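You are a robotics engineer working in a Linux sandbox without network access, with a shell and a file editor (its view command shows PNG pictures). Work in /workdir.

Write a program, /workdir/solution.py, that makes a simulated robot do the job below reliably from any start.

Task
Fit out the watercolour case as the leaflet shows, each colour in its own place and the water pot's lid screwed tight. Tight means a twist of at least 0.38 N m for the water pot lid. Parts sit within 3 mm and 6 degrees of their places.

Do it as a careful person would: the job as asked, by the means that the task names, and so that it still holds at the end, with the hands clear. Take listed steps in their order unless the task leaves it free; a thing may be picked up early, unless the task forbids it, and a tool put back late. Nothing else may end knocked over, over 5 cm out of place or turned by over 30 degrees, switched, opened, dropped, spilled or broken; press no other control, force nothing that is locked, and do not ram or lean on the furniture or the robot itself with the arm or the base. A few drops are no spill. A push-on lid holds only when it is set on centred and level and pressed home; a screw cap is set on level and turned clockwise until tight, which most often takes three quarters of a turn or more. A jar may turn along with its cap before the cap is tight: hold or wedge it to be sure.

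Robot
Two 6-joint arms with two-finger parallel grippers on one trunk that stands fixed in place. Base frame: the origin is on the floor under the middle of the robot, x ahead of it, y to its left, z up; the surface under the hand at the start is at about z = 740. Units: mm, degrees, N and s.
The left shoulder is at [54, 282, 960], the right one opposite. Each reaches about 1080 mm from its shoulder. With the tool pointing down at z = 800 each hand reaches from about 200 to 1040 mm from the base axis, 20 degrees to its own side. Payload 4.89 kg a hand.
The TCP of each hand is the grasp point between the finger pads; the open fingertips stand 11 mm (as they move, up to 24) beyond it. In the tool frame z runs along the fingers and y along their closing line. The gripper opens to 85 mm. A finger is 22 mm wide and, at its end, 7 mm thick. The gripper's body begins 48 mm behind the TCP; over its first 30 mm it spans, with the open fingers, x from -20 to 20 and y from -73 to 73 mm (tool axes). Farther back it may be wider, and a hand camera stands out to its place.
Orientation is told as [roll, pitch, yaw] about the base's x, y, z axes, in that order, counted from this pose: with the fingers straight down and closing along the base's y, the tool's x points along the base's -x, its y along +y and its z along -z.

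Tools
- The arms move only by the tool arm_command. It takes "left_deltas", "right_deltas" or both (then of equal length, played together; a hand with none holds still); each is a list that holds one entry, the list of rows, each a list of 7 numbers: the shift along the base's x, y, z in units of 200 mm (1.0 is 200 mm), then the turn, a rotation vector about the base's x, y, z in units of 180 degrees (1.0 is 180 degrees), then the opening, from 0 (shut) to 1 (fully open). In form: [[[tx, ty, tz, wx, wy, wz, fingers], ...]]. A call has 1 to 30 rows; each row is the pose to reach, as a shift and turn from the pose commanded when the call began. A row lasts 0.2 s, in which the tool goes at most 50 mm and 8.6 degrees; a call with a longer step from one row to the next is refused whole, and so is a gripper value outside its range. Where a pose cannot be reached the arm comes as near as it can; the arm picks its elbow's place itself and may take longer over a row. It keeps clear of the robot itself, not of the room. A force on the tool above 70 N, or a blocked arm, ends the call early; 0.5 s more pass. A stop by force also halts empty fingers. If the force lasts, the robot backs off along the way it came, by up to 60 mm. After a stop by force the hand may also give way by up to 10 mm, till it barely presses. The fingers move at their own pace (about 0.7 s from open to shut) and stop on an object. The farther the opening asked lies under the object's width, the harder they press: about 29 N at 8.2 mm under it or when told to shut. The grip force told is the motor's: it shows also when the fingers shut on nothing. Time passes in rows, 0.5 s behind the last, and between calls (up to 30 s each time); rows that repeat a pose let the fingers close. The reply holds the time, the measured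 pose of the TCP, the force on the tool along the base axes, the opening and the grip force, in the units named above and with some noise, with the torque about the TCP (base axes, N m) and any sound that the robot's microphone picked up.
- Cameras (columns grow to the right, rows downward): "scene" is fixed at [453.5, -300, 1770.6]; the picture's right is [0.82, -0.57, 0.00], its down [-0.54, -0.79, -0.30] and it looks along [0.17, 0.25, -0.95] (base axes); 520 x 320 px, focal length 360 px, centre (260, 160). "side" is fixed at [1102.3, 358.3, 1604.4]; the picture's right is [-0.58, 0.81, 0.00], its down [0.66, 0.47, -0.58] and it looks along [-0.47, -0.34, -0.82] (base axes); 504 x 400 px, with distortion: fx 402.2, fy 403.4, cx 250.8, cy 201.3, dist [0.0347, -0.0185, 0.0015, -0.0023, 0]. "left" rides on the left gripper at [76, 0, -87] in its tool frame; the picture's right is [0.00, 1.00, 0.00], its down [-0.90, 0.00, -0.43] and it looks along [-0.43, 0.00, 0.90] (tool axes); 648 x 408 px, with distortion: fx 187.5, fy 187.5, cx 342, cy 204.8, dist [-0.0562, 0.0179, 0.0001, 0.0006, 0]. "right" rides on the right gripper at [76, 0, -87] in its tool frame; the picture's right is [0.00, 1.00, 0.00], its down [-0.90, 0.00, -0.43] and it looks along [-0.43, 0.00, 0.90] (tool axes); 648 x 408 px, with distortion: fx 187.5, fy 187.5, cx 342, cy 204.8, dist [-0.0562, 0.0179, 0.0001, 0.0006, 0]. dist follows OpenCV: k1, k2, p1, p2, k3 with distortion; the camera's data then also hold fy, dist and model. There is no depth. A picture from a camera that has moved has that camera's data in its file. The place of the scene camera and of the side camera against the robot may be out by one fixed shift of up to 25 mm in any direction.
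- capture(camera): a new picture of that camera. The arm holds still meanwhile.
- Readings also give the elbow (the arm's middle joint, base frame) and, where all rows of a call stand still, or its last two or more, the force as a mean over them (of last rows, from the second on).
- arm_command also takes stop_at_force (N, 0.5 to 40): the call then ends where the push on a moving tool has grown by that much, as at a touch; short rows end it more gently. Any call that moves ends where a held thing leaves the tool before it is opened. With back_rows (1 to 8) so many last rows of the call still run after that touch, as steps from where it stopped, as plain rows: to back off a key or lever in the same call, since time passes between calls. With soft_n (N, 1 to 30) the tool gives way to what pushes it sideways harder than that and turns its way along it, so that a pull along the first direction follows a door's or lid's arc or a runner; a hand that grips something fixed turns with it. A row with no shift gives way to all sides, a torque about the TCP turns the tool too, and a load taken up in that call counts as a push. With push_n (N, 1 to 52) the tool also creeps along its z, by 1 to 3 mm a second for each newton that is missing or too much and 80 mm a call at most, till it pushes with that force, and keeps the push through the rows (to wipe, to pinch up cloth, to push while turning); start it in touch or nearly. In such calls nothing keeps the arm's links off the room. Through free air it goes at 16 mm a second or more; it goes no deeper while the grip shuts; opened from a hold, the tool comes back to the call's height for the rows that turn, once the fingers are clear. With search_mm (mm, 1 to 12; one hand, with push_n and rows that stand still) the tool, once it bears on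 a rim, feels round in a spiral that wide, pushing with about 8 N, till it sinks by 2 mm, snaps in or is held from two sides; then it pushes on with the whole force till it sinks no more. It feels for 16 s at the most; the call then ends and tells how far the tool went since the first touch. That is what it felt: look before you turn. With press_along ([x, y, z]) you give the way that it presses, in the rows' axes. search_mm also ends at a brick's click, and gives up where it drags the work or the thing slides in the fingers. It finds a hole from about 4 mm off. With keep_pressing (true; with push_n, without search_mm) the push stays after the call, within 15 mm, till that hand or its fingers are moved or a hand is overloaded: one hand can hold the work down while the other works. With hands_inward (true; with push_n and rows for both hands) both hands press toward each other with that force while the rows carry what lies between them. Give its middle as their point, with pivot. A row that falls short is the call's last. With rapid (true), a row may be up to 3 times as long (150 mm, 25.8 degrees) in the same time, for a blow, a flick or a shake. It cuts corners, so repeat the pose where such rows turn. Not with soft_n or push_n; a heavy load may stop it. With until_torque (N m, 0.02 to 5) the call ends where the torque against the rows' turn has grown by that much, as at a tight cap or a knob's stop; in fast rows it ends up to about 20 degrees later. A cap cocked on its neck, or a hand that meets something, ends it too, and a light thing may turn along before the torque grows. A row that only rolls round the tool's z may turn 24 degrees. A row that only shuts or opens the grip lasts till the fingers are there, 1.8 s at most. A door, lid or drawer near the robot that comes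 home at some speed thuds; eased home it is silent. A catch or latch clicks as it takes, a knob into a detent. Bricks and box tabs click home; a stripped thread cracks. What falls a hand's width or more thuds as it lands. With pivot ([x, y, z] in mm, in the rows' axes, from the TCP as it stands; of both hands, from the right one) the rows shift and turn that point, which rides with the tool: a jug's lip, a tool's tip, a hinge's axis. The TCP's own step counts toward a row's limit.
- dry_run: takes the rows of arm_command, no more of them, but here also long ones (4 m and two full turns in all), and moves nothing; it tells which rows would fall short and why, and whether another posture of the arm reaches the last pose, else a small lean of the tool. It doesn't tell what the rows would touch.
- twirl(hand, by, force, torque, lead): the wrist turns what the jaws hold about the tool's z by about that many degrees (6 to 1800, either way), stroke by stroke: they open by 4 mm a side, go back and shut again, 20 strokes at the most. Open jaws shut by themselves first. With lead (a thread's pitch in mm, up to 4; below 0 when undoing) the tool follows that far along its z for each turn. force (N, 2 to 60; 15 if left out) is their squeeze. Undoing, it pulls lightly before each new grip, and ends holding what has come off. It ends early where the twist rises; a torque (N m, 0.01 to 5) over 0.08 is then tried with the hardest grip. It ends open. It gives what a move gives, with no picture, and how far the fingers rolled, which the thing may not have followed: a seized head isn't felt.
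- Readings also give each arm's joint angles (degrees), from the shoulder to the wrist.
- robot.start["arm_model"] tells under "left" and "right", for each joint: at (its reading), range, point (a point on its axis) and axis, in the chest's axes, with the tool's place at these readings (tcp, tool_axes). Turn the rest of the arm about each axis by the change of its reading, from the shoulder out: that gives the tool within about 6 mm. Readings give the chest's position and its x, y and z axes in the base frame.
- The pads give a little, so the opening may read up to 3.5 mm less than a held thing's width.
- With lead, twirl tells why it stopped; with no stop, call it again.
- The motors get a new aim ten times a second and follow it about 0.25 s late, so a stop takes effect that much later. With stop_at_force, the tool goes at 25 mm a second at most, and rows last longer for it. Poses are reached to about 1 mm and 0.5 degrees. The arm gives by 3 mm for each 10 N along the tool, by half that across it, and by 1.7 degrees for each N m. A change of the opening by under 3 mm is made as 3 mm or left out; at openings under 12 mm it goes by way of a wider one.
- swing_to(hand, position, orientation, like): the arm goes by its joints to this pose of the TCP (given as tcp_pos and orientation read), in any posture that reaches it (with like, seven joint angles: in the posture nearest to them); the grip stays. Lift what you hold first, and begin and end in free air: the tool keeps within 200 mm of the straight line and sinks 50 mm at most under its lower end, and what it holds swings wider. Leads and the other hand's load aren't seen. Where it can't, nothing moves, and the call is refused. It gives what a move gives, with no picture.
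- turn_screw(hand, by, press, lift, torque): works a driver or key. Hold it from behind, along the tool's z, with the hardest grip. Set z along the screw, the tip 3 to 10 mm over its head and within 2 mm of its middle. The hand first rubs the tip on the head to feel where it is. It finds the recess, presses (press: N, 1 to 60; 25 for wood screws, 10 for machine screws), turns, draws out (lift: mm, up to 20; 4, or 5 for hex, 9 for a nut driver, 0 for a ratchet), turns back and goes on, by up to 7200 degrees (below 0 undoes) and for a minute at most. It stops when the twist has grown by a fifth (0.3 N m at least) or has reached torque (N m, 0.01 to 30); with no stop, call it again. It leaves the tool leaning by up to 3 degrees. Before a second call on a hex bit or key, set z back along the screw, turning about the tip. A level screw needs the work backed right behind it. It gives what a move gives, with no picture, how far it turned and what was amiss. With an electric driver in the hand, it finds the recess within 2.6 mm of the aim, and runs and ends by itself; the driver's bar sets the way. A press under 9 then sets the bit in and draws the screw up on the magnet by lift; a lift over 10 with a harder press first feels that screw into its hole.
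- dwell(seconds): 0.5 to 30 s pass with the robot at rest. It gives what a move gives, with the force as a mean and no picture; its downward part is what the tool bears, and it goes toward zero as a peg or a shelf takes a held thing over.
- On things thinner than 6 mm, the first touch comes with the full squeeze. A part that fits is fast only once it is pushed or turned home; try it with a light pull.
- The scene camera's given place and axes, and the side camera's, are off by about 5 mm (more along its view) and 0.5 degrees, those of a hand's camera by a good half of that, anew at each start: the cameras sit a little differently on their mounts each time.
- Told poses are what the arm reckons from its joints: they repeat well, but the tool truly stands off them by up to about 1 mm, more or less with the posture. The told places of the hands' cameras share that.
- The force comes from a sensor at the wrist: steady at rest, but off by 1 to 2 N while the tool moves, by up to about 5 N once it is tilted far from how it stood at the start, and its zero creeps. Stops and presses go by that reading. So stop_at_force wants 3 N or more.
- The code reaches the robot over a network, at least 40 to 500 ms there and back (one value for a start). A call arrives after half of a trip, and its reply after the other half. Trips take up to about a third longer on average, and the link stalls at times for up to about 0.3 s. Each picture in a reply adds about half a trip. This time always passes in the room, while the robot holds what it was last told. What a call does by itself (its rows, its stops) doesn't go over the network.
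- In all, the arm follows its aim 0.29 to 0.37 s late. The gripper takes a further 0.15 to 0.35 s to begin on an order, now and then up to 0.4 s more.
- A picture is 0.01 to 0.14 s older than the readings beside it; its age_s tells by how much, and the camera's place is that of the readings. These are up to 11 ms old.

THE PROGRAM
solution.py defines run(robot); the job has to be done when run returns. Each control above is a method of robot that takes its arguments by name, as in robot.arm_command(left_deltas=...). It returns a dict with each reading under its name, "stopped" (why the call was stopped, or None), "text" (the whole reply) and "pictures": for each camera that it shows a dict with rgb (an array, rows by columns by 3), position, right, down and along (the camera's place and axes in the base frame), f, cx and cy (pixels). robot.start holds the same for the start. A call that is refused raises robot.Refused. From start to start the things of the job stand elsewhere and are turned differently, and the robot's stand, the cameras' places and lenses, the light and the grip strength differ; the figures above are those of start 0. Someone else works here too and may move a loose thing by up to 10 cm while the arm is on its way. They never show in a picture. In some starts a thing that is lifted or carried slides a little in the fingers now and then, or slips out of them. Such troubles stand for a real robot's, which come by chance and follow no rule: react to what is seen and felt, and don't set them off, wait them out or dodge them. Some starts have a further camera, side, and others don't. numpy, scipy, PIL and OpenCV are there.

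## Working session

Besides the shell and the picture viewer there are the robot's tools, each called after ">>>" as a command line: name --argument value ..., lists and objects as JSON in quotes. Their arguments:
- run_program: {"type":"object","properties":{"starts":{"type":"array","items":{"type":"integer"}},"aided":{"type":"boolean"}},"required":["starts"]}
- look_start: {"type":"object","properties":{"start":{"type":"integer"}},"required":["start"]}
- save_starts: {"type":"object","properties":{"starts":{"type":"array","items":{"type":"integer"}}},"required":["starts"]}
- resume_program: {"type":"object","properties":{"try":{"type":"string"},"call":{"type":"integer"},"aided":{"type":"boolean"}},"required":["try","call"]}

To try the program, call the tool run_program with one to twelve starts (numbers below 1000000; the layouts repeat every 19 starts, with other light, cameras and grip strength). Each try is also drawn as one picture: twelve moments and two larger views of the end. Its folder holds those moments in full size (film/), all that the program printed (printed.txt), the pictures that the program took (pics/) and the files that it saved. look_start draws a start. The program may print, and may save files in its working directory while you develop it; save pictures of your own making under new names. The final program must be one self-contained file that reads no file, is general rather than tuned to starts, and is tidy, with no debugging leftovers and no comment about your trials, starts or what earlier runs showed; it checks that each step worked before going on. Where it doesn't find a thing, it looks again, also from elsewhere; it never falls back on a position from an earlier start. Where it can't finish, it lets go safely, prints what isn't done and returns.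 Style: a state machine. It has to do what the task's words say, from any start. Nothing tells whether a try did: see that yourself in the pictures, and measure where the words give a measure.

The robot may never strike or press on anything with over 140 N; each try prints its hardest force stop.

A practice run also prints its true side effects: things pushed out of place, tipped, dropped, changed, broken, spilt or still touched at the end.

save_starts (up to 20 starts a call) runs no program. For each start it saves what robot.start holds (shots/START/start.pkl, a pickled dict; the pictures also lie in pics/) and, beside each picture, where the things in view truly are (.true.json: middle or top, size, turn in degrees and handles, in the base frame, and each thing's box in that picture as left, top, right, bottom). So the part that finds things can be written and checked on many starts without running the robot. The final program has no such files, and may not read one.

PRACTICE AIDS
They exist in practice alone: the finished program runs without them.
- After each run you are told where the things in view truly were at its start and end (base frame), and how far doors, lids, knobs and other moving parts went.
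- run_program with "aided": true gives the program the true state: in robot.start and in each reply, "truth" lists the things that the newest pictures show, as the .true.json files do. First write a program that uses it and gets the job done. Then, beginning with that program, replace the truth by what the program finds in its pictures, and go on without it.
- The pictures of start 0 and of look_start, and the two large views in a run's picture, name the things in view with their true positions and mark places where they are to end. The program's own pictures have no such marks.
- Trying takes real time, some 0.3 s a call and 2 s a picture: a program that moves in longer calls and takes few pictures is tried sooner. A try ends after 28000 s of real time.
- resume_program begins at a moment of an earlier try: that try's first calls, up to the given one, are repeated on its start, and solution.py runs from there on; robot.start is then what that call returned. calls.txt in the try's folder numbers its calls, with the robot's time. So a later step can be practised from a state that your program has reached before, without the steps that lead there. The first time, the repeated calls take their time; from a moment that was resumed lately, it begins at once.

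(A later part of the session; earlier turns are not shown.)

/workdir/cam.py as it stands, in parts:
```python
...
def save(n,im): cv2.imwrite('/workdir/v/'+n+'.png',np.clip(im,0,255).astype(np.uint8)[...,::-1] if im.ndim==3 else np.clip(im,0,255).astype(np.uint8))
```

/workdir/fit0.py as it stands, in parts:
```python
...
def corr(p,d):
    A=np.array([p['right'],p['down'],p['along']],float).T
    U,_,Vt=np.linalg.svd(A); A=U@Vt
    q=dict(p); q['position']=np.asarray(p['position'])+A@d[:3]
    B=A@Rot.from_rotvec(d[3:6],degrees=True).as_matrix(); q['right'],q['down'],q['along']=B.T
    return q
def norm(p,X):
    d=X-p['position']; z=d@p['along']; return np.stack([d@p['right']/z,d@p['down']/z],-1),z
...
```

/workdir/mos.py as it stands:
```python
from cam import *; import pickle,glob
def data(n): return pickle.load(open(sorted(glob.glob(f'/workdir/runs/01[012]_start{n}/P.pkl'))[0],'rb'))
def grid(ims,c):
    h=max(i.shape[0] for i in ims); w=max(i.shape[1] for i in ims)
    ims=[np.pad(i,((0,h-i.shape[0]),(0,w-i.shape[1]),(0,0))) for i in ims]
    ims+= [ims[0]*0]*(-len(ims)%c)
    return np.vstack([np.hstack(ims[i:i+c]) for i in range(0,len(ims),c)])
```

View /workdir/v/b.png

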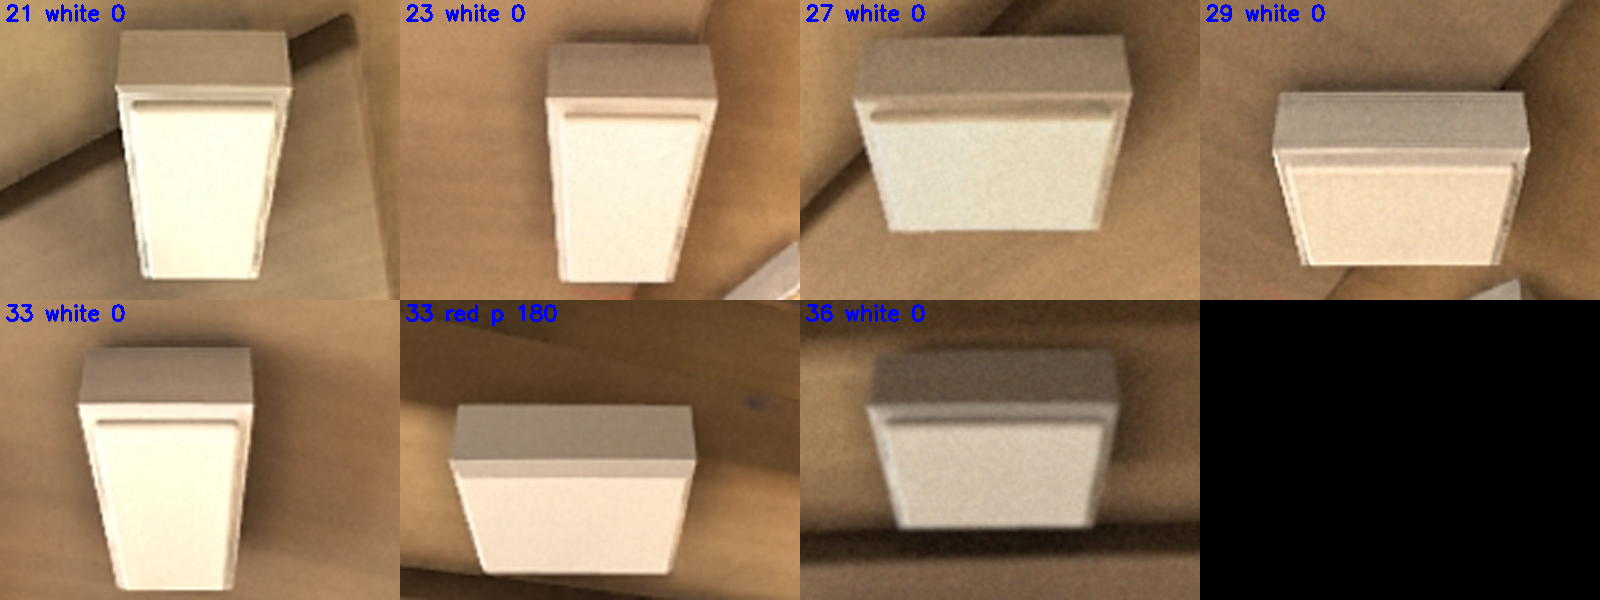

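```bash
cd /workdir; cat > src/1_head.py <<'EOF'
"""Fits out the watercolour case in the order that its leaflet shows.

Units are mm, degrees and N. A pose is a 4 x 4 matrix in the robot's base frame.
"""
import itertools

import cv2
import numpy as np
from scipy.ndimage import map_coordinates
from scipy.optimize import linear_sum_assignment
from scipy.spatial import ConvexHull
from scipy.spatial.transform import Rotation

EOF
cat > src/2_geom.py <<'EOF'

# ---------------------------------------------------------------- geometry

X, Y, Z = np.eye(3)


def unit(v):
    v = np.asarray(v, float)
    return v / (np.linalg.norm(v, axis=-1, keepdims=True) + 1e-12)


def shift(*xyz):
    pose = np.eye(4)
    pose[:3, 3] = np.hstack(xyz)
    return pose


def turn(vector):
    pose = np.eye(4)
    pose[:3, :3] = Rotation.from_rotvec(vector, degrees=True).as_matrix()
    return pose


def spin(degrees):
    return turn(Z * degrees)


def inverse(pose):
    return np.linalg.inv(pose)


def carry(pose, points):
    return np.asarray(points, float) @ pose[:3, :3].T + pose[:3, 3]


def place_of(pose):
    return pose[..., :3, 3]


def put_at(pose, position):
    pose = pose.copy()
    pose[:3, 3] = position
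    return pose


def turn_of(pose):
    return Rotation.from_matrix(pose[:3, :3]).as_rotvec(degrees=True)


def yaw_of(pose):
    return np.degrees(np.arctan2(pose[1, 0] - pose[0, 1], pose[0, 0] + pose[1, 1]))


def angle_between(a, b):
    return np.degrees(np.arccos(np.clip(unit(a) @ unit(b), -1, 1)))


def swing(a, b):
    """The shortest turn that takes direction a to direction b."""
    return turn(unit(np.cross(a, b)) * angle_between(a, b))


def wrap(degrees, period=360):
    return (degrees + period / 2) % period - period / 2


def distance(a, b):
    """Horizontal distance of two poses."""
    return np.linalg.norm(a[:2, 3] - b[:2, 3])


def block(x0, x1, y0, y1, z0, z1):
    """A box as (pose of its middle, half sizes)."""
    low, high = np.array([x0, y0, z0], float), np.array([x1, y1, z1], float)
    return shift((low + high) / 2), np.abs(high - low) / 2


def moved(pose, blocks):
    return [(pose @ middle, half) for middle, half in blocks]


def corners(middle, half):
    return carry(middle, np.array(list(itertools.product((-1, 1), repeat=3))) * half)


def skin(blocks, spacing):
    """Points on the faces of boxes."""
    points = []
    for middle, half in blocks:
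        axes = [np.linspace(-1, 1, int(np.ceil(2 * h / spacing)) + 1) for h in half]
        grid = np.stack(np.meshgrid(*axes), -1).reshape(-1, 3)
        points.append(carry(middle, grid[np.abs(grid).max(1) == 1] * half))
    return np.vstack(points)


def gap(points, blocks):
    """Least distance from the points to the boxes; below zero inside one."""
    low, high = points.min(0), points.max(0)
    least = 60.0
    for middle, half in blocks:
        extent = np.abs(middle[:3, :3]) @ half
        if np.maximum(low - place_of(middle) - extent, place_of(middle) - extent - high).max() < least:
            out = np.abs((points - place_of(middle)) @ middle[:3, :3]) - half
            away = np.linalg.norm(np.maximum(out, 0), axis=1) + np.minimum(out.max(1), 0)
            least = min(least, away.min())
    return least


def hidden(eye, points, blocks):
    """Which of the sight lines from the eye to the points pass through a box."""
    if not blocks or not len(points):
        return np.zeros(len(points), bool)
    middles = np.array([b[0] for b in blocks])
    halves = np.array([b[1] for b in blocks])[:, None]
    start = (eye - place_of(middles))[:, None] @ middles[:, :3, :3]
    way = (points - eye) @ middles[:, :3, :3] + 1e-9
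    a, b = (-halves - start) / way, (halves - start) / way
    enter, leave = np.minimum(a, b).max(2), np.maximum(a, b).min(2)
    return ((enter < leave) & (enter < 1) & (leave > 0)).any(0)


def fingertip(width):
    """How far the fingertips stand beyond the TCP at this opening."""
    return 24.3 - 57.15 + np.sqrt(57.15 ** 2 - (width / 2 - 5.5) ** 2)


def finger_blocks(width):
    tip, y = fingertip(width), width / 2
    blocks = []
    for s in (1, -1):
        blocks += [block(-11, 11, s * y, s * (y + 7), tip - 7, tip),
                   block(-11, 11, s * y, s * (y + 13.5), tip - 41, tip - 7),
                   block(-19, 19, s * (y + 1), s * (y + 34), tip - 60, tip - 41)]
    return blocks


def palm_blocks(width):
    y = 62 + 0.13 * width
    return [block(-20, 20, -y, y, -85, -40), block(-38, 38, -42, 42, -150, -72)]


CAMERA_BLOCK = block(38, 102, -26, 26, -124, -74)
WRIST_BLOCK = block(-44, 44, -44, 44, -292, -150)

EOF
cat > src/3_shapes.py <<'EOF'

# ---------------------------------------------------------------- the parts

def lathe(profile, sides=24):
    """Convex pieces of a round body, from (radius, height) pairs."""
    angles = np.arange(sides) * 2 * np.pi / sides
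    rings = [np.c_[r * np.cos(angles), r * np.sin(angles), np.full(sides, z)] for r, z in profile]
    return [np.vstack(pair) for pair in zip(rings, rings[1:])]


def ridges(vertices, spacing):
    """Samples on the edges of a convex piece: point, tangent and both faces' normals."""
    hull = ConvexHull(vertices)
    samples = []
    for a, neighbours in enumerate(hull.neighbors):
        for k, b in enumerate(neighbours):
            n1, n2 = hull.equations[[a, b], :3]
            if a < b and n1 @ n2 < 0.9999:
                p, q = vertices[np.delete(hull.simplices[a], k)]
                count = max(1, round(np.linalg.norm(q - p) / spacing))
                samples += [[p + (q - p) * (i + 0.5) / count, unit(np.cross(n1, n2)), n1, n2]
                            for i in range(count)]
    return np.array(samples)


def decal(outline, z, spacing):
    """Samples round a dark patch on a top face; the outline runs anticlockwise."""
    samples = []
    for p, q in zip(outline, np.roll(outline, -1, 0)):
        count = max(1, round(np.linalg.norm(q - p) / spacing))
        samples += [[[*(p + (q - p) * (i + 0.5) / count), z], [*unit(p - q), 0], Z, Z]
                    for i in range(count)]
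    return np.array(samples)


def rectangle(x, y):
    return np.array([[x, y], [-x, y], [-x, -y], [x, -y]], float)


class Shape:
    """The edges that a part shows, and the tint that sets it off from what lies round it."""

    def __init__(self, tint, solid, patches=(), shading=0.0, blocks=()):
        samples = np.vstack([solid, *patches])
        self.tint, self.shading, self.blocks = tint, shading, list(blocks)
        self.points, self.tangents = samples[:, 0], samples[:, 1]
        self.normals = samples[:, 2:]
        self.values = np.ones((len(samples), 2))
        self.values[len(solid):, 1] = 0

    def steps(self, poses, eye):
        """For each pose and sample the expected step in tint across the edge; 0 if unseen."""
        local = np.einsum('hji,hj->hi', poses[:, :3, :3], eye - place_of(poses))
        sight = unit(local[:, None] - self.points)
        facing = np.einsum('hni,nfi->hnf', sight, self.normals) > 0.06
        light = 1 + self.shading * np.einsum('hi,nfi->hnf', poses[:, 2, :3], self.normals)
        seen = facing * self.values * light
        step = seen[..., 0] - seen[..., 1]
        return np.sign(step) * (np.abs(step) > 0.25)


def box_shape(tint, size, spacing, **more):
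    return Shape(tint, ridges(corners(np.eye(4), np.array(size) / 2), spacing), **more)


def round_shape(tint, profile, spacing, **more):
    samples = np.vstack([ridges(piece, spacing) for piece in lathe(profile)])
    joint = (np.abs(samples[:, 2:, 2]).max(1) > 0.999) & (samples[:, 0, 2] > profile[0][1] + 0.1) \
        & (samples[:, 0, 2] < profile[-1][1] - 0.1)
    return Shape(tint, samples[~joint], **more)


# The case's frame: origin in the middle of its underside, x to its back, y to its left.
FLOOR = 8.0
RAIL_ROWS, RAIL_Y, CELL_PITCH = (45.0, -16.0), 55.5, 26.0
SPONGE_AT, DISH_AT, RING_AT = (46.0, -56.3), (-17.0, -88.2), (46.0, -114.2)
FORK_X, FORK_YS = -64.0, (-20.0, 60.0)


def case_blocks():
    blocks = []
    for s in (1, -1):
        blocks += [block(s * 84.4, s * 92, -153, 153, 0, 18), block(-92, 92, s * 145.1, s * 153, 0, 18)]
        for x in RAIL_ROWS:
            y = RAIL_Y + s * 80.9
            blocks.append(block(x - 22.8, x + 22.8, y, y + s * 3.7, FLOOR, 13))
            blocks += [block(x + q * 19.15, x + q * 22.85, y, y - s * 14.6, FLOOR, 13) for q in (1, -1)]
        for (x, y), a, b in ((SPONGE_AT, 20.75, 13.7), (DISH_AT, 20.75, 26.75)):
            blocks += [block(x + s * a, x + s * (a + 2.8), y - b - 2.8, y + b + 2.8, FLOOR, 12),
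                       block(x - a - 2.8, x + a + 2.8, y + s * b, y + s * (b + 2.8), FLOOR, 12)]
        blocks += [block(FORK_X + s * 6, FORK_X + s * 10, y - 4, y + 4, FLOOR, 22) for y in FORK_YS]
    blocks += [block(FORK_X - 10, FORK_X + 10, y - 4, y + 4, FLOOR, 14) for y in FORK_YS]
    for k in range(16):
        blocks += moved(shift(RING_AT, 0) @ spin(22.5 * k), [block(19.8, 23.5, -4.6, 4.6, FLOOR, 15)])
    return blocks


def case_shape():
    blocks = case_blocks()
    samples = np.vstack([ridges(corners(*b), 4.0) for b in blocks])
    samples[:, 0, 2] = np.maximum(samples[:, 0, 2], FLOOR)
    inside = (np.abs(samples[:, 0, 0]) < 85) & (np.abs(samples[:, 0, 1]) < 146)
    return Shape('wood', samples[inside], blocks=blocks)


CASE = case_shape()
PAN_SIZE = (19.0, 30.0, 14.0)
PAN_BODY = ridges(corners(*block(-9.5, 9.5, -15, 15, -5, 6)), 3.0)
BLANK_PAN = Shape('white', PAN_BODY, shading=0.7)
PAINTED_PAN = Shape('white', PAN_BODY, [decal(rectangle(8, 13.5), 6.6, 3.0)], shading=0.7)

EOF
cat > src/4_vision.py <<'EOF'

# ---------------------------------------------------------------- seeing

def sample(image, pixels):
    """The image at these (column, row) places."""
    at = [pixels[..., 1], pixels[..., 0]]
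    if image.ndim == 2:
        return map_coordinates(image, at, order=1, mode='nearest')
    return np.stack([sample(image[..., c], pixels) for c in range(image.shape[2])], -1)


def edge_field(rgb):
    """Edge directions as doubled-angle vectors: long at a clear edge, whatever its polarity."""
    r, g, b = cv2.split(np.log(cv2.GaussianBlur(rgb, (0, 0), 0.7) + 25))
    total = 0
    for channel in ((r + g + b) / 3, 1.5 * (r - b), 2 * g - r - b):
        dy, dx = np.gradient(channel)
        total = total + (dx + 1j * dy) ** 2
    peak = cv2.dilate(np.abs(total).astype(np.float32), np.ones((3, 3)))
    return (total / (peak + 0.035 ** 2)).astype(np.complex64)


class View:
    """One picture with its camera."""

    def __init__(self, picture, mount=np.eye(4), blocks=()):
        u, _, vt = np.linalg.svd(np.array([picture['right'], picture['down'], picture['along']], float).T)
        self.told = shift(picture['position'])
        self.told[:3, :3] = u @ vt
        self.focal = np.array([picture['f'], picture.get('fy', picture['f'])])
        self.centre = np.array([picture['cx'], picture['cy']])
        self.dist = picture.get('dist', np.zeros(5))
        self.rgb = np.asarray(picture['rgb'], np.float32)
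        self.blocks = list(blocks)
        self.maps = {}
        self.mount(mount)

    def mount(self, correction):
        self.pose = self.told @ correction
        self.eye = place_of(self.pose)

    def project(self, points):
        """Pixels of the points, and which of them lie in the picture."""
        local = (points - self.eye) @ self.pose[:3, :3]
        depth = np.maximum(local[..., 2], 1)
        x, y = local[..., 0] / depth, local[..., 1] / depth
        k1, k2, p1, p2, k3 = self.dist
        r2 = np.minimum(x * x + y * y, 4)
        gain = 1 + r2 * (k1 + r2 * (k2 + r2 * k3))
        bent = np.stack([x * gain + 2 * p1 * x * y + p2 * (r2 + 2 * x * x),
                         y * gain + 2 * p2 * x * y + p1 * (r2 + 2 * y * y)], -1)
        pixels = bent * self.focal + self.centre
        inside = (r2 < 2.4) & (local[..., 2] > 15) & (pixels > 4).all(-1) \
            & (pixels < np.array(self.rgb.shape[1::-1]) - 5).all(-1)
        return pixels, inside

    def slope(self, points):
        """Pixels per mm along the base's axes, as N x 2 x 3."""
        return np.stack([self.project(points + 0.05 * a)[0] - self.project(points - 0.05 * a)[0]
                         for a in np.eye(3)], -1) * 10

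    def sees(self, points):
        points = np.atleast_2d(points)
        return self.project(points)[1] & ~hidden(self.eye, points, self.blocks)

    def wood(self):
        """The colour of the bench in this picture."""
        if 'bench' not in self.maps:
            pixels = self.rgb[:230:3, ::3].reshape(-1, 3)
            r, g, b = pixels.T
            warm = (r > 60) & (r < 250) & (r > g) & (b < 0.75 * r) & (g > 0.6 * r)
            self.maps['bench'] = np.median(pixels[warm] if warm.sum() > 200 else pixels, 0) + 1
        return self.maps['bench']

    def tint(self, name):
        if name not in self.maps:
            r, g, b = cv2.split(cv2.GaussianBlur(self.rgb, (0, 0), 0.6))
            wr, wg, wb = self.wood()
            if name == 'wood':
                value = r - 0.8 * b
            elif name == 'white':
                value = 1.5 * (np.minimum(np.minimum(r, g), b) - 0.7 * wb / wr * np.maximum(np.maximum(r, g), b))
            elif name == 'cool':
                value = 100 * (np.log(b + 20) - np.log(r + 20))
            elif name == 'yellow':
                value = 100 * (np.log(g + 20) - np.log(b + 20))
            else:
                value = 100 * (np.log(r + 20) - np.log(g + 20))
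            self.maps[name] = value
        return self.maps[name]

    def edges(self):
        if 'edges' not in self.maps:
            self.maps['edges'] = edge_field(self.rgb)
        return self.maps['edges']


def match_edges(shape, pose, view, reach, blocks):
    """Seeks the shape's edges in a view, within reach pixels of where the pose puts them.

    Gives the points in sight, their pixel shift per mm, the offsets found and which were found.
    """
    step = shape.steps(pose[None], view.eye)[0]
    points = carry(pose, shape.points[step != 0])
    tangents = shape.tangents[step != 0] @ pose[:3, :3].T * step[step != 0, None]
    sight = points - view.eye
    margin = np.linalg.norm(sight, axis=1, keepdims=True) / view.focal[0]
    outside = points - 2 * margin * unit(np.cross(tangents, sight))
    pixels, keep = view.project(points)
    if shape.blocks:
        keep &= ~hidden(view.eye, outside + sight, view.blocks + blocks + moved(pose, shape.blocks))
        keep &= ~hidden(view.eye, points - 0.5 * unit(sight), moved(pose, shape.blocks))
    else:
        keep &= ~hidden(view.eye, outside - 2 * unit(sight), view.blocks + blocks)
    points, pixels = points[keep], pixels[keep]
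    slope = view.slope(points)
    along = unit(np.einsum('nij,nj->ni', slope, tangents[keep]))
    across = along[:, ::-1] * [1, -1]
    stations = np.arange(-reach - 1, reach + 1.01, 0.5)
    strip = pixels[:, None, None] + stations[:, None, None] * across[:, None, None] \
        + np.array([-1, 0, 1])[:, None] * along[:, None, None]
    profile = sample(view.tint(shape.tint), strip).mean(2)
    rise, stations = profile[:, 2:] - profile[:, :-2], stations[1:-1]
    before, middle, after = rise[:, :-2], rise[:, 1:-1], rise[:, 2:]
    peaks = (middle >= before) & (middle >= after) & (middle > 2.5)
    best = np.argmax(peaks * np.sqrt(np.abs(middle)) * np.exp(-(stations[1:-1] / reach) ** 2), 1)
    a, b, c, found = (m[np.arange(len(best)), best] for m in (before, middle, after, peaks))
    offsets = stations[best + 1] + 0.25 * (a - c) / np.minimum(a - 2 * b + c, -1e-6)
    return points, np.einsum('ni,nij->nj', across, slope), np.where(found, offsets, 0), found


def rigid_rows(points, gains, frame):
    """Pixel shifts per mm and per degree of a motion in this frame."""
    gains = gains @ frame[:3, :3]
    return np.hstack([gains, np.radians(np.cross(carry(inverse(frame), points), gains))])


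def motion(vector):
    return shift(vector[:3]) @ turn(vector[3:])


def robust_step(rows, offsets, state, spread, scale):
    """The change of state that explains the offsets, with outliers weighed down."""
    prior = np.diag(1 / np.square(spread))
    change, weights = np.zeros(len(state)), 1 / (1 + (offsets / (2 * scale)) ** 2)
    for _ in range(5):
        weighed = rows.T * weights
        change = np.linalg.solve(weighed @ rows + prior, weighed @ offsets - prior @ state)
        weights = 1 / (1 + ((offsets - rows @ change) / scale) ** 2)
    return change


def fit(shape, pose, views, spread, blocks=(), axes=np.eye(4), reaches=(4, 3, 2, 2)):
    """Refines a pose; spread tells how free it is along and about the axes.

    Gives the pose and the share of the shape's edges that are seen where it puts them.
    """
    frame = put_at(axes, place_of(pose))
    start, state, share = inverse(frame) @ pose, np.zeros(6), 0.0
    for reach in reaches:
        matches = [match_edges(shape, pose, view, reach, list(blocks)) for view in views]
        points, gains, offsets, found = (np.concatenate(m) for m in zip(*matches))
        if found.sum() < 8:
            return pose, 0.0
        rows = rigid_rows(points[found], gains[found], put_at(frame, place_of(pose)))
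        change = robust_step(rows, offsets[found], state, spread, reach / 4)
        state += change
        pose = frame @ motion(state) @ start
        share = np.exp(-(offsets[found] - rows @ change) ** 2).sum() / (len(found) + 4)
    return pose, share


def calibrate(case, views):
    """Finds the case and how the camera sits on its mount, from views in differing attitudes."""
    spread = [30, 30, 3, 0.02, 0.02, 10, 1, 1, 1, 0.1, 0.1, 0.1]
    start, state, share = case, np.zeros(12), 0.0
    for reach in (9, 7, 5, 4, 3, 2, 2):
        rows, offsets, total = [], [], 0
        for view in views:
            points, gains, offset, found = match_edges(CASE, case, view, reach, [])
            rows.append(np.hstack([rigid_rows(points, gains, case), -rigid_rows(points, gains, view.pose)])[found])
            offsets.append(offset[found])
            total += len(found)
        rows, offsets = np.vstack(rows), np.concatenate(offsets)
        change = robust_step(rows, offsets, state, spread, reach / 4)
        state += change
        case, mount = start @ motion(state[:6]), motion(state[6:])
        for view in views:
            view.mount(mount)
        share = np.exp(-(offsets - rows @ change) ** 2).sum() / (total + 4)
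    return case, mount, share


def plan_field(views, area, z, cell):
    """The views' edges on a level plane, as a map whose columns run along x and rows along y."""
    x0, x1, y0, y1 = area
    x, y = np.meshgrid(np.arange(x0, x1, cell), np.arange(y0, y1, cell))
    points = np.stack([x, y, np.full(x.shape, z)], -1)
    total, weights = 0, 1e-3
    for view in views:
        pixels, inside = view.project(points)
        if view.blocks:
            inside &= pixels[..., 1] < 224
        sight = points - view.eye
        weight = inside * (200 * sight[..., 2] / np.square(sight).sum(-1)) ** 2
        picture = cv2.remap(view.rgb, pixels.astype(np.float32), None, cv2.INTER_LINEAR,
                            borderMode=cv2.BORDER_REPLICATE)
        total, weights = total + weight * edge_field(picture), weights + weight
    return total / weights


def spot(shape, views, area, z, yaws, count, cell=1.5, apart=18):
    """The likeliest poses of an upright shape whose origin lies at height z, best first."""
    step = shape.steps(np.eye(4)[None], Z * 1e5)[0]
    points, tangents = shape.points[step != 0], shape.tangents[step != 0]
    field = plan_field(views, area, z + points[:, 2].mean(), cell)
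    parts = [cv2.GaussianBlur(part.astype(np.float32), (0, 0), 1.0) for part in (field.real, field.imag)]
    radius = int(np.linalg.norm(points[:, :2], axis=1).max() / cell) + 1
    scores = []
    for yaw in yaws:
        column, row = np.round(carry(spin(yaw), points)[:, :2] / cell).astype(int).T + radius
        kernel = np.zeros((2 * radius + 1,) * 2, np.complex64)
        np.add.at(kernel, (row, column), -(carry(spin(yaw), tangents) @ [1, 1j, 0]) ** 2 / len(points))
        scores.append(sum(cv2.filter2D(part, -1, k.copy(), borderType=cv2.BORDER_CONSTANT)
                          for part, k in zip(parts, (kernel.real, kernel.imag))))
    best, which = np.max(scores, 0), np.argmax(scores, 0)
    poses = []
    for _ in range(count):
        row, column = np.unravel_index(best.argmax(), best.shape)
        pose = shift(area[0] + column * cell, area[2] + row * cell, z) @ spin(yaws[which[row, column]])
        poses.append((pose, best[row, column]))
        cv2.circle(best, (int(column), int(row)), int(apart / cell), -1.0, -1)
    return poses

EOF
cat > mk.py <<'EOF'
import glob,sys
def text(): return ''.join(open(f).read() for f in sorted(glob.glob('/workdir/src/[0-9]*.py')))
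open('/workdir/M.py','w').write(text())
if len(sys.argv)>1:
    open('/workdir/solution.py','w').write(text()+''.join(open(f).read() for f in sys.argv[1:] if f!='final'))
EOF
cat > dev.py <<'EOF'
import os,pickle,glob,time; os.system('python /workdir/mk.py')
from M import *
from mos import data,grid,save
np.set_printoptions(precision=2,suppress=True,linewidth=160)
NS=[int(f.split('start')[1].split('/')[0]) for f in sorted(glob.glob('/workdir/runs/01[01]_*/P.pkl'))]
def toolpose(p):
    T=shift(p['tcp']); T[:3,:3]=Rotation.from_euler('xyz',p['ori'],degrees=True).as_matrix()@np.diag([-1,1,-1.]); return T
def view(p,m=np.eye(4),w=85): return View(p,m,moved(toolpose(p),finger_blocks(w)+palm_blocks(w)))
def truth(P): return list({(t['name'],tuple(t['centre'])):t for p in P for t in (p['truth'] or [])}.values())
def draw(shape,pose,v,blocks=[],s=4,r=None,reach=2):
    pts,g,o,f=match_edges(shape,pose,v,reach,list(blocks)); px=v.project(pts)[0]
    im=cv2.resize(v.rgb,None,fx=s,fy=s,interpolation=cv2.INTER_CUBIC).clip(0,255).astype(np.uint8)
    for u,k,d in zip(px,f,o): cv2.circle(im,tuple(np.round((u+.5)*s-.5).astype(int)),1,(0,255,0) if k and abs(d)<.8 else (255,0,255) if k else (255,0,0),-1)
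    if r:
        c=(v.project(place_of(pose))[0]*s).astype(int).clip(0,[647*s,407*s]); im=np.pad(im,((r*s,r*s),(r*s,r*s),(0,0)))[c[1]:c[1]+2*r*s,c[0]:c[0]+2*r*s]
    return im
EOF
cat > t_cal.py <<'EOF'
from dev import *
out={}
for n in NS:
    P=data(n)['P']; c=[t for t in truth(P) if 'case' in t['name']][0]['centre']
    for h in('left','right'):
        t0=time.time()
        o=[view(p) for p in P if p['hand']==h and p['tag']=='over']
        S=spot(CASE,o,(350,1050,-500,500),749,np.arange(-180,180,4),2,cell=3,apart=40)
        V=[view(p) for p in P if p['hand']==h and p['tag']=='cal']
        case,m,sh=calibrate(S[0][0],V); out[n,h]=(case,m)
        print(n,h[0],'%.2f %.2f'%(S[0][1],S[1][1]),place_of(S[0][0])[:2]-c[:2],'%.0f'%yaw_of(S[0][0]),'|',place_of(case)-[*c[:2],749],'%.2f'%yaw_of(case),place_of(m),turn_of(m),'%.2f %.1fs'%(sh,time.time()-t0))
pickle.dump(out,open('cal.pkl','wb'))
EOF
python t_cal.py
```

```text
1 l 0.34 0.13 [-5. -1.] 0 | [-0.79 -0.47  1.88] -0.05 [ 1.    1.39 -1.43] [ 0.1   0.05 -0.02] 0.75 1.1s
1 r 0.31 0.13 [-5. -1.] 0 | [-1.38  0.43  0.94] 0.31 [1.02 0.32 1.34] [ 0.16 -0.03  0.06] 0.78 1.0s
14 l 0.13 0.12 [-6. -1.] 0 | [-0.66  0.13  0.18] -0.05 [ 1.28 -0.14 -3.08] [0.23 0.11 0.  ] 0.77 1.1s
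14 r 0.12 0.11 [-6. -4.] 0 | [-0.47 -0.34  0.54] -0.29 [-0.12 -0.57 -0.56] [0.14 0.08 0.06] 0.79 1.0s
17 l 0.34 0.12 [-5.  2.] 0 | [-0.03  0.49  0.98] 0.05 [-2.16 -0.79 -5.21] [-0.12  0.1  -0.07] 0.75 1.0s
17 r 0.33 0.12 [-5. -1.] 0 | [ 1.03 -0.49  0.56] 0.05 [-0.6   1.09  3.02] [0.18 0.06 0.  ] 0.78 1.0s
3 l 0.32 0.12 [-2.  0.] 0 | [0.39 0.56 1.24] 0.15 [-1.94  0.44  5.68] [ 0.1   0.03 -0.03] 0.74 1.0s
3 r 0.32 0.14 [-8.  0.] 0 | [0.67 0.66 0.95] 0.12 [ 0.23  4.06 -2.63] [-0.01  0.02  0.04] 0.78 1.0s
19 l 0.21 0.14 [-4.  4.] 0 | [-0.71  0.31  0.87] 0.09 [ 0.01 -1.61 -7.32] [ 0.02  0.08 -0.03] 0.76 1.1s
19 r 0.21 0.12 [-7. -5.] 0 | [-0.91 -0.53 -0.05] -0.26 [-0.1  -0.66 -1.81] [ 0.01  0.03 -0.02] 0.81 1.0s
21 l 0.34 0.12 [-2. -1.] 0 | [ 1.63 -0.41  1.54] 0.11 [ 0.98  1.9  -2.81] [ 0.07  0.09 -0.01] 0.76 1.0s
21 r 0.29 0.12 [ 4. -7.] 0 | [ 1.42 -1.01  0.48] -0.16 [ 2.76 -1.47 -0.47] [0.06 0.23 0.14] 0.77 1.0s
23 l 0.13 0.09 [0. 2.] 0 | [-0.07 -0.69  0.63] -0.10 [-3.17  0.24 -4.31] [ 0.02 -0.01 -0.01] 0.77 1.0s
23 r 0.12 0.10 [-3. -7.] 0 | [ 0.7  -1.61 -0.09] -0.23 [-0.87 -2.67 -6.78] [ 0.15  0.01 -0.02] 0.82 1.0s
24 l 0.34 0.13 [-5. -1.] 0 | [0.33 0.16 0.5 ] -0.11 [ 2.56  1.06 -5.92] [-0.03  0.02 -0.05] 0.79 1.0s
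24 r 0.32 0.12 [-5. -1.] 0 | [1.3  0.14 1.04] -0.11 [ 0.81  1.74 -0.51] [ 0.02 -0.02 -0.02] 0.78 1.0s
25 l 0.14 0.10 [-9.  0.] 0 | [-0.91  0.94  0.77] -0.00 [ 2.6  -0.25 -2.23] [-0.06  0.   -0.22] 0.76 1.1s
25 r 0.13 0.11 [-3. -3.] 0 | [-1.2   0.77 -0.21] -0.06 [ 1.02  3.08 -1.06] [ 0.11  0.02 -0.01] 0.80 1.0s
26 l 0.37 0.14 [-3. -1.] 0 | [-0.47  0.27  0.43] -0.06 [-0.89 -1.25  3.24] [ 0.05  0.05 -0.03] 0.76 1.1s
26 r 0.37 0.15 [-3. -7.] 0 | [-0.57 -0.37  0.77] -0.01 [ 4.35  1.53 -1.32] [ 0.07  0.11 -0.11] 0.80 1.0s
27 l 0.13 0.12 [ 0. -3.] 0 | [-0.35 -0.01  0.7 ] 0.18 [0.71 1.01 2.63] [0.09 0.04 0.02] 0.77 1.0s
27 r 0.13 0.11 [-6.  3.] 0 | [-0.7   0.99 -0.16] 0.09 [-2.06  2.44  5.9 ] [-0.27  0.01  0.11] 0.80 1.0s
28 l 0.34 0.13 [-5. 14.] 0 | [ 0.62 -0.24  0.82] 0.13 [-2.29  1.62 -6.61] [-0.07 -0.18 -0.09] 0.80 1.0s
28 r 0.32 0.12 [-5. -4.] 0 | [ 0.88 -0.66  1.01] 0.39 [ 1.68  1.   -1.31] [0.08 0.18 0.2 ] 0.79 1.0s
29 l 0.38 0.15 [0. 0.] 0 | [-0.01  0.01  0.69] 0.18 [ 0.15 -1.   -1.91] [-0.04  0.15  0.01] 0.73 1.0s
29 r 0.34 0.14 [-3. -3.] 0 | [ 0.08  0.8  -0.38] 0.24 [-0.27  2.09 -2.23] [0.18 0.03 0.07] 0.81 1.0s
32 l 0.13 0.11 [-6. -4.] 0 | [-0.82  0.33  1.36] -0.24 [ 0.94 -1.45  3.25] [ 0.09  0.08 -0.05] 0.75 1.0s
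32 r 0.13 0.11 [0. 2.] 0 | [-0.86  0.39  0.55] -0.11 [-2.38  0.75  1.93] [ 0.07 -0.05  0.09] 0.81 1.0s
33 l 0.14 0.11 [-3. -4.] 0 | [ 0.16 -1.57 -0.28] -0.16 [ 3.26 -2.21 -2.87] [ 0.05 -0.01 -0.07] 0.77 1.1s
33 r 0.14 0.11 [-9. -1.] 0 | [ 0.48 -0.91  0.65] -0.00 [-1.54  1.49 -0.3 ] [-0.   -0.02  0.06] 0.82 1.0s
36 l 0.34 0.13 [-11.  -1.] 0 | [ 0.82 -0.27  1.34] -0.14 [ 0.51  5.47 -2.84] [-0.04  0.13  0.03] 0.77 1.1s
36 r 0.30 0.12 [-5. -7.] 0 | [ 1.62 -0.05  1.47] -0.14 [ 3.38  1.39 -2.82] [ 0.08  0.07 -0.1 ] 0.79 1.0s
```

```bash
cd /workdir; cat > src/5_pans.py <<'EOF'

def edge_scores(shape, poses, views):
    """How well each of many poses lines up with the edges in the views."""
    middle = np.median(place_of(poses), 0)
    offsets = np.einsum('hij,nj->hni', poses[:, :3, :3], shape.points) + (place_of(poses) - middle)[:, None]
    tangents = np.einsum('hij,nj->hni', poses[:, :3, :3], shape.tangents)
    total = 0
    for view in views:
        slope = view.slope(middle[None])[0]
        depth = (middle - view.eye) @ view.pose[:3, 2]
        pixels = view.project(middle)[0] + offsets @ slope.T / (1 + offsets @ view.pose[:3, 2] / depth)[..., None]
        column, row = np.moveaxis(np.clip(pixels + 0.5, 0, np.array(view.rgb.shape[1::-1]) - 1).astype(int), -1, 0)
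        along = tangents @ (slope[0] + 1j * slope[1])
        agree = -(view.edges()[row, column] * np.conj(along) ** 2).real / (np.abs(along) + 1e-6)
        total = total + ((agree - 0.2 * np.abs(along)) * (shape.steps(poses, view.eye) != 0)).sum(1) \
            / np.linalg.norm(slope[0])
    return total / (len(views) * len(shape.points))


def search_box(shape, size, middle, levels, views, rng, scatter=4.0):
    """Poses of a box that lies in any attitude near this point, on one of these levels."""
    count = 1500
    lean = unit(rng.normal(size=(count, 3)) * [1, 1, 0]) * rng.uniform(10, 45, (count, 1))
    lean[:count // 2] = 0
    lying = np.array([0 * X, 90 * Y, 90 * X])[rng.choice(3, count, p=(0.65, 0.3, 0.05))]
    attitude = Rotation.from_rotvec(lean, degrees=True) * Rotation.from_rotvec(lying, degrees=True)
    yaw = Rotation.from_rotvec(rng.uniform(0, 360, (count, 1)) * Z, degrees=True)
    poses = np.tile(np.eye(4), (count, 1, 1))
    poses[:, :3, :3] = (yaw * attitude).as_matrix()
    poses[:, :2, 3] = middle[:2] + rng.normal(0, scatter, (count, 2))
    poses[:, 2, 3] = rng.choice(levels, count) + np.abs(poses[:, 2, :3]) @ size / 2
    for keep, reach in ((80, 1.8), (40, 1.2), (20, 0.7), (10, 0.4)):
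        best = poses[np.argsort(-edge_scores(shape, poses, views))[:keep]]
        tries = np.repeat(best, 10, 0)
        jitter = Rotation.from_rotvec(rng.normal(0, 4 * reach, (len(tries), 3)), degrees=True)
        tries[:, :3, :3] = jitter.as_matrix() @ tries[:, :3, :3]
        tries[:, :3, 3] += rng.normal(0, 0.8 * reach, (len(tries), 3))
        poses = np.vstack([best, tries])
    scores = edge_scores(shape, poses, views)
    return poses[scores.argmax()], scores.max()


def best_views(views, point, count):
    """The nearest views that show a point and its surroundings."""
    around = point + 18 * np.array([X, -X, Y, -Y])
    return sorted((v for v in views if v.sees(around).all()), key=lambda v: np.linalg.norm(v.eye - point))[:count]

EOF
cat > t_pan.py <<'EOF'
from dev import *
import sys
cal=pickle.load(open('cal.pkl','rb')); rng=np.random.default_rng(0)
R=[];F=[];ims=[]
for n in NS:
    P=data(n)['P']; case,m=cal[n,'left']; T=[t for t in truth(P) if 'paint' in t['name']]; TC=np.array([t['centre'] for t in T])
    V=[view(p,m) for p in P if p['hand']=='left' and p['tag'] in('survey','cal')]
    t0=time.time(); c=place_of(case)
    S=spot(BLANK_PAN,V,(c[0]-225,c[0]+125,c[1]+50,c[1]+550),c[2]+4,np.arange(0,180,15),30)
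    S=[(p,s) for p,s in S if gap(place_of(p)[None],moved(case,[block(-92,92,-153,153,0,20)]))>3]
    rank=[]
    for i,(p,s) in enumerate(S):
        d=np.linalg.norm(TC[:,:2]-p[:2,3],axis=1); k=d.argmin()
        if d[k]<12: rank.append(i)
        W=best_views(V,place_of(p),4)
        if len(W)<2: continue
        q,sc=search_box(BLANK_PAN,np.array(PAN_SIZE),place_of(p),[c[2],c[2]-9],W,rng)
        q2,sh=fit(BLANK_PAN,q,W,[2,2,2,6,6,6],reaches=(2.5,2,2))
        tilt=angle_between(q2[:3,2],Z); tt=T[k]['tilt']
        if d[k]<12:
            e=place_of(q2)-TC[k]; R.append([s,sc,sh,*e,min(tilt,180-tilt)-min(tt,180-tt),d[k]])
            if np.linalg.norm(e)>3.5 or abs(R[-1][6])>9: print('  ',n,T[k]['name'],tt,np.array(R[-1]),len(W)); ims+=[draw(BLANK_PAN,q2,w,r=28) for w in W[:2]]
        else: F.append([s,sc,sh,*(place_of(q2)-c)])
    print(n,len(T),len(rank),rank[-2:],len(S),'%.1fs'%(time.time()-t0))
R=np.array(R);F=np.array(F); print(np.percentile(R,[0,5,50,95,100],axis=0)); print(np.percentile(F[:,:3],[50,95,100],axis=0)); print(F[np.argsort(-F[:,1])[:8]])
if ims: save('a',grid(ims[:32],8))
EOF
python t_pan.py
```

```text
   1 black paint pan 0 [ 0.4   0.18  0.62  0.12 -1.22  0.98 15.2   0.92] 4
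1 12 12 [11, 12] 21 4.5s
   14 yellow paint pan 0 [ 0.52  0.26  0.57 -0.9  -0.16 -0.25 10.91  0.21] 3
   14 purple paint pan 0 [ 0.5   0.25  0.64 -0.48 -0.52 -0.23 10.88  1.32] 4
   14 beige paint pan 0 [ 0.46  0.24  0.61 -0.55  0.17 -1.28  9.27  1.14] 4
   14 orange paint pan 0 [ 0.43  0.23  0.53 -0.22  0.01  0.05 10.67  1.62] 4
14 12 12 [10, 11] 20 4.8s
   17 orange paint pan 0 [ 0.46  0.21  0.47  1.53  0.28 -1.5  20.54  0.74] 4
   17 red paint pan 0 [ 0.32  0.17  0.6   0.19 -0.04  0.97 11.48  1.02] 3
17 12 12 [10, 11] 22 5.0s
   3 green paint pan 0 [0.42 0.19 0.7  0.86 0.17 0.25 9.5  0.58] 4
   3 beige paint pan 56 [ 0.24  0.11  0.4   4.08 -2.46 -4.47 25.95  2.92] 3
3 12 12 [14, 15] 22 5.2s
   19 brown paint pan 0 [ 0.37  0.19  0.66 -0.72  0.3   0.    9.47  2.83] 4
   19 green paint pan 27 [  0.3    0.1    0.41  -0.91  -1.5   -3.76 -16.29   0.84] 3
19 12 12 [10, 12] 20 5.1s
   21 red paint pan 56 [ 0.21  0.09  0.54  4.35  1.52 -2.21 20.25  9.55] 3
21 12 12 [10, 20] 22 5.5s
23 12 12 [10, 12] 22 5.3s
24 12 12 [12, 13] 22 4.9s
25 12 12 [10, 13] 21 5.2s
   26 green paint pan 0 [ 0.42  0.21  0.8  -0.47 -1.05  2.66 10.57  2.76] 3
   26 black paint pan 0 [ 0.41  0.2   0.63  0.32  0.64 -0.64 12.3   1.36] 4
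26 12 12 [10, 11] 24 5.7s
   27 black paint pan 0 [ 0.39  0.15  0.61  0.41  0.42 -0.75  9.85  2.02] 4
27 12 12 [10, 11] 22 5.3s
28 12 12 [10, 12] 21 5.1s
29 12 12 [10, 12] 22 5.3s
32 12 12 [10, 11] 23 5.6s
33 12 12 [10, 11] 20 4.9s
   36 beige paint pan 0 [ 0.55  0.26  0.57  1.   -0.45 -0.08  9.31  0.85] 4
   36 purple paint pan 0 [ 0.47  0.22  0.59  1.38 -0.4   1.28  9.46  0.79] 3
   36 orange paint pan 0 [ 0.45  0.19  0.36  2.47 -0.64  0.73  9.72  2.51] 3
   36 red paint pan 0 [ 0.33  0.18  0.51  0.85 -0.46  0.89 15.84  0.73] 3
   36 yellow paint pan 0 [ 0.33  0.21  0.44  1.08 -0.95  0.68 11.56  1.96] 3
36 12 12 [10, 11] 22 5.4s
[[  0.21   0.09   0.36  -1.91  -2.46  -4.47 -16.29   0.15]
 [  0.25   0.15   0.54  -1.01  -1.2   -1.63  -3.33   0.49]
 [  0.41   0.22   0.68   0.09  -0.06  -0.36   4.04   1.35]
 [  0.51   0.27   0.81   1.6    0.7    0.88  10.76   4.03]
 [  0.55   0.3    0.85   4.35   1.52   2.66  25.95   9.55]]
[[0.22 0.04 0.16]
 [0.26 0.08 0.36]
 [0.27 0.12 0.57]]
[[   0.21    0.12    0.5  -124.95  348.82    0.19]
 [   0.26    0.12    0.53 -145.78  420.58    4.58]
 [   0.27    0.1     0.   -190.92  465.32    5.77]
 [   0.2     0.09    0.57   91.75  320.83    2.43]
 [   0.21    0.09    0.24  101.57  131.42    0.38]
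 [   0.22    0.09    0.   -195.1   481.38    5.22]
 [   0.23    0.08    0.14 -186.67  238.21   15.43]
 [   0.2     0.08    0.08 -188.52  231.1     9.48]]
```

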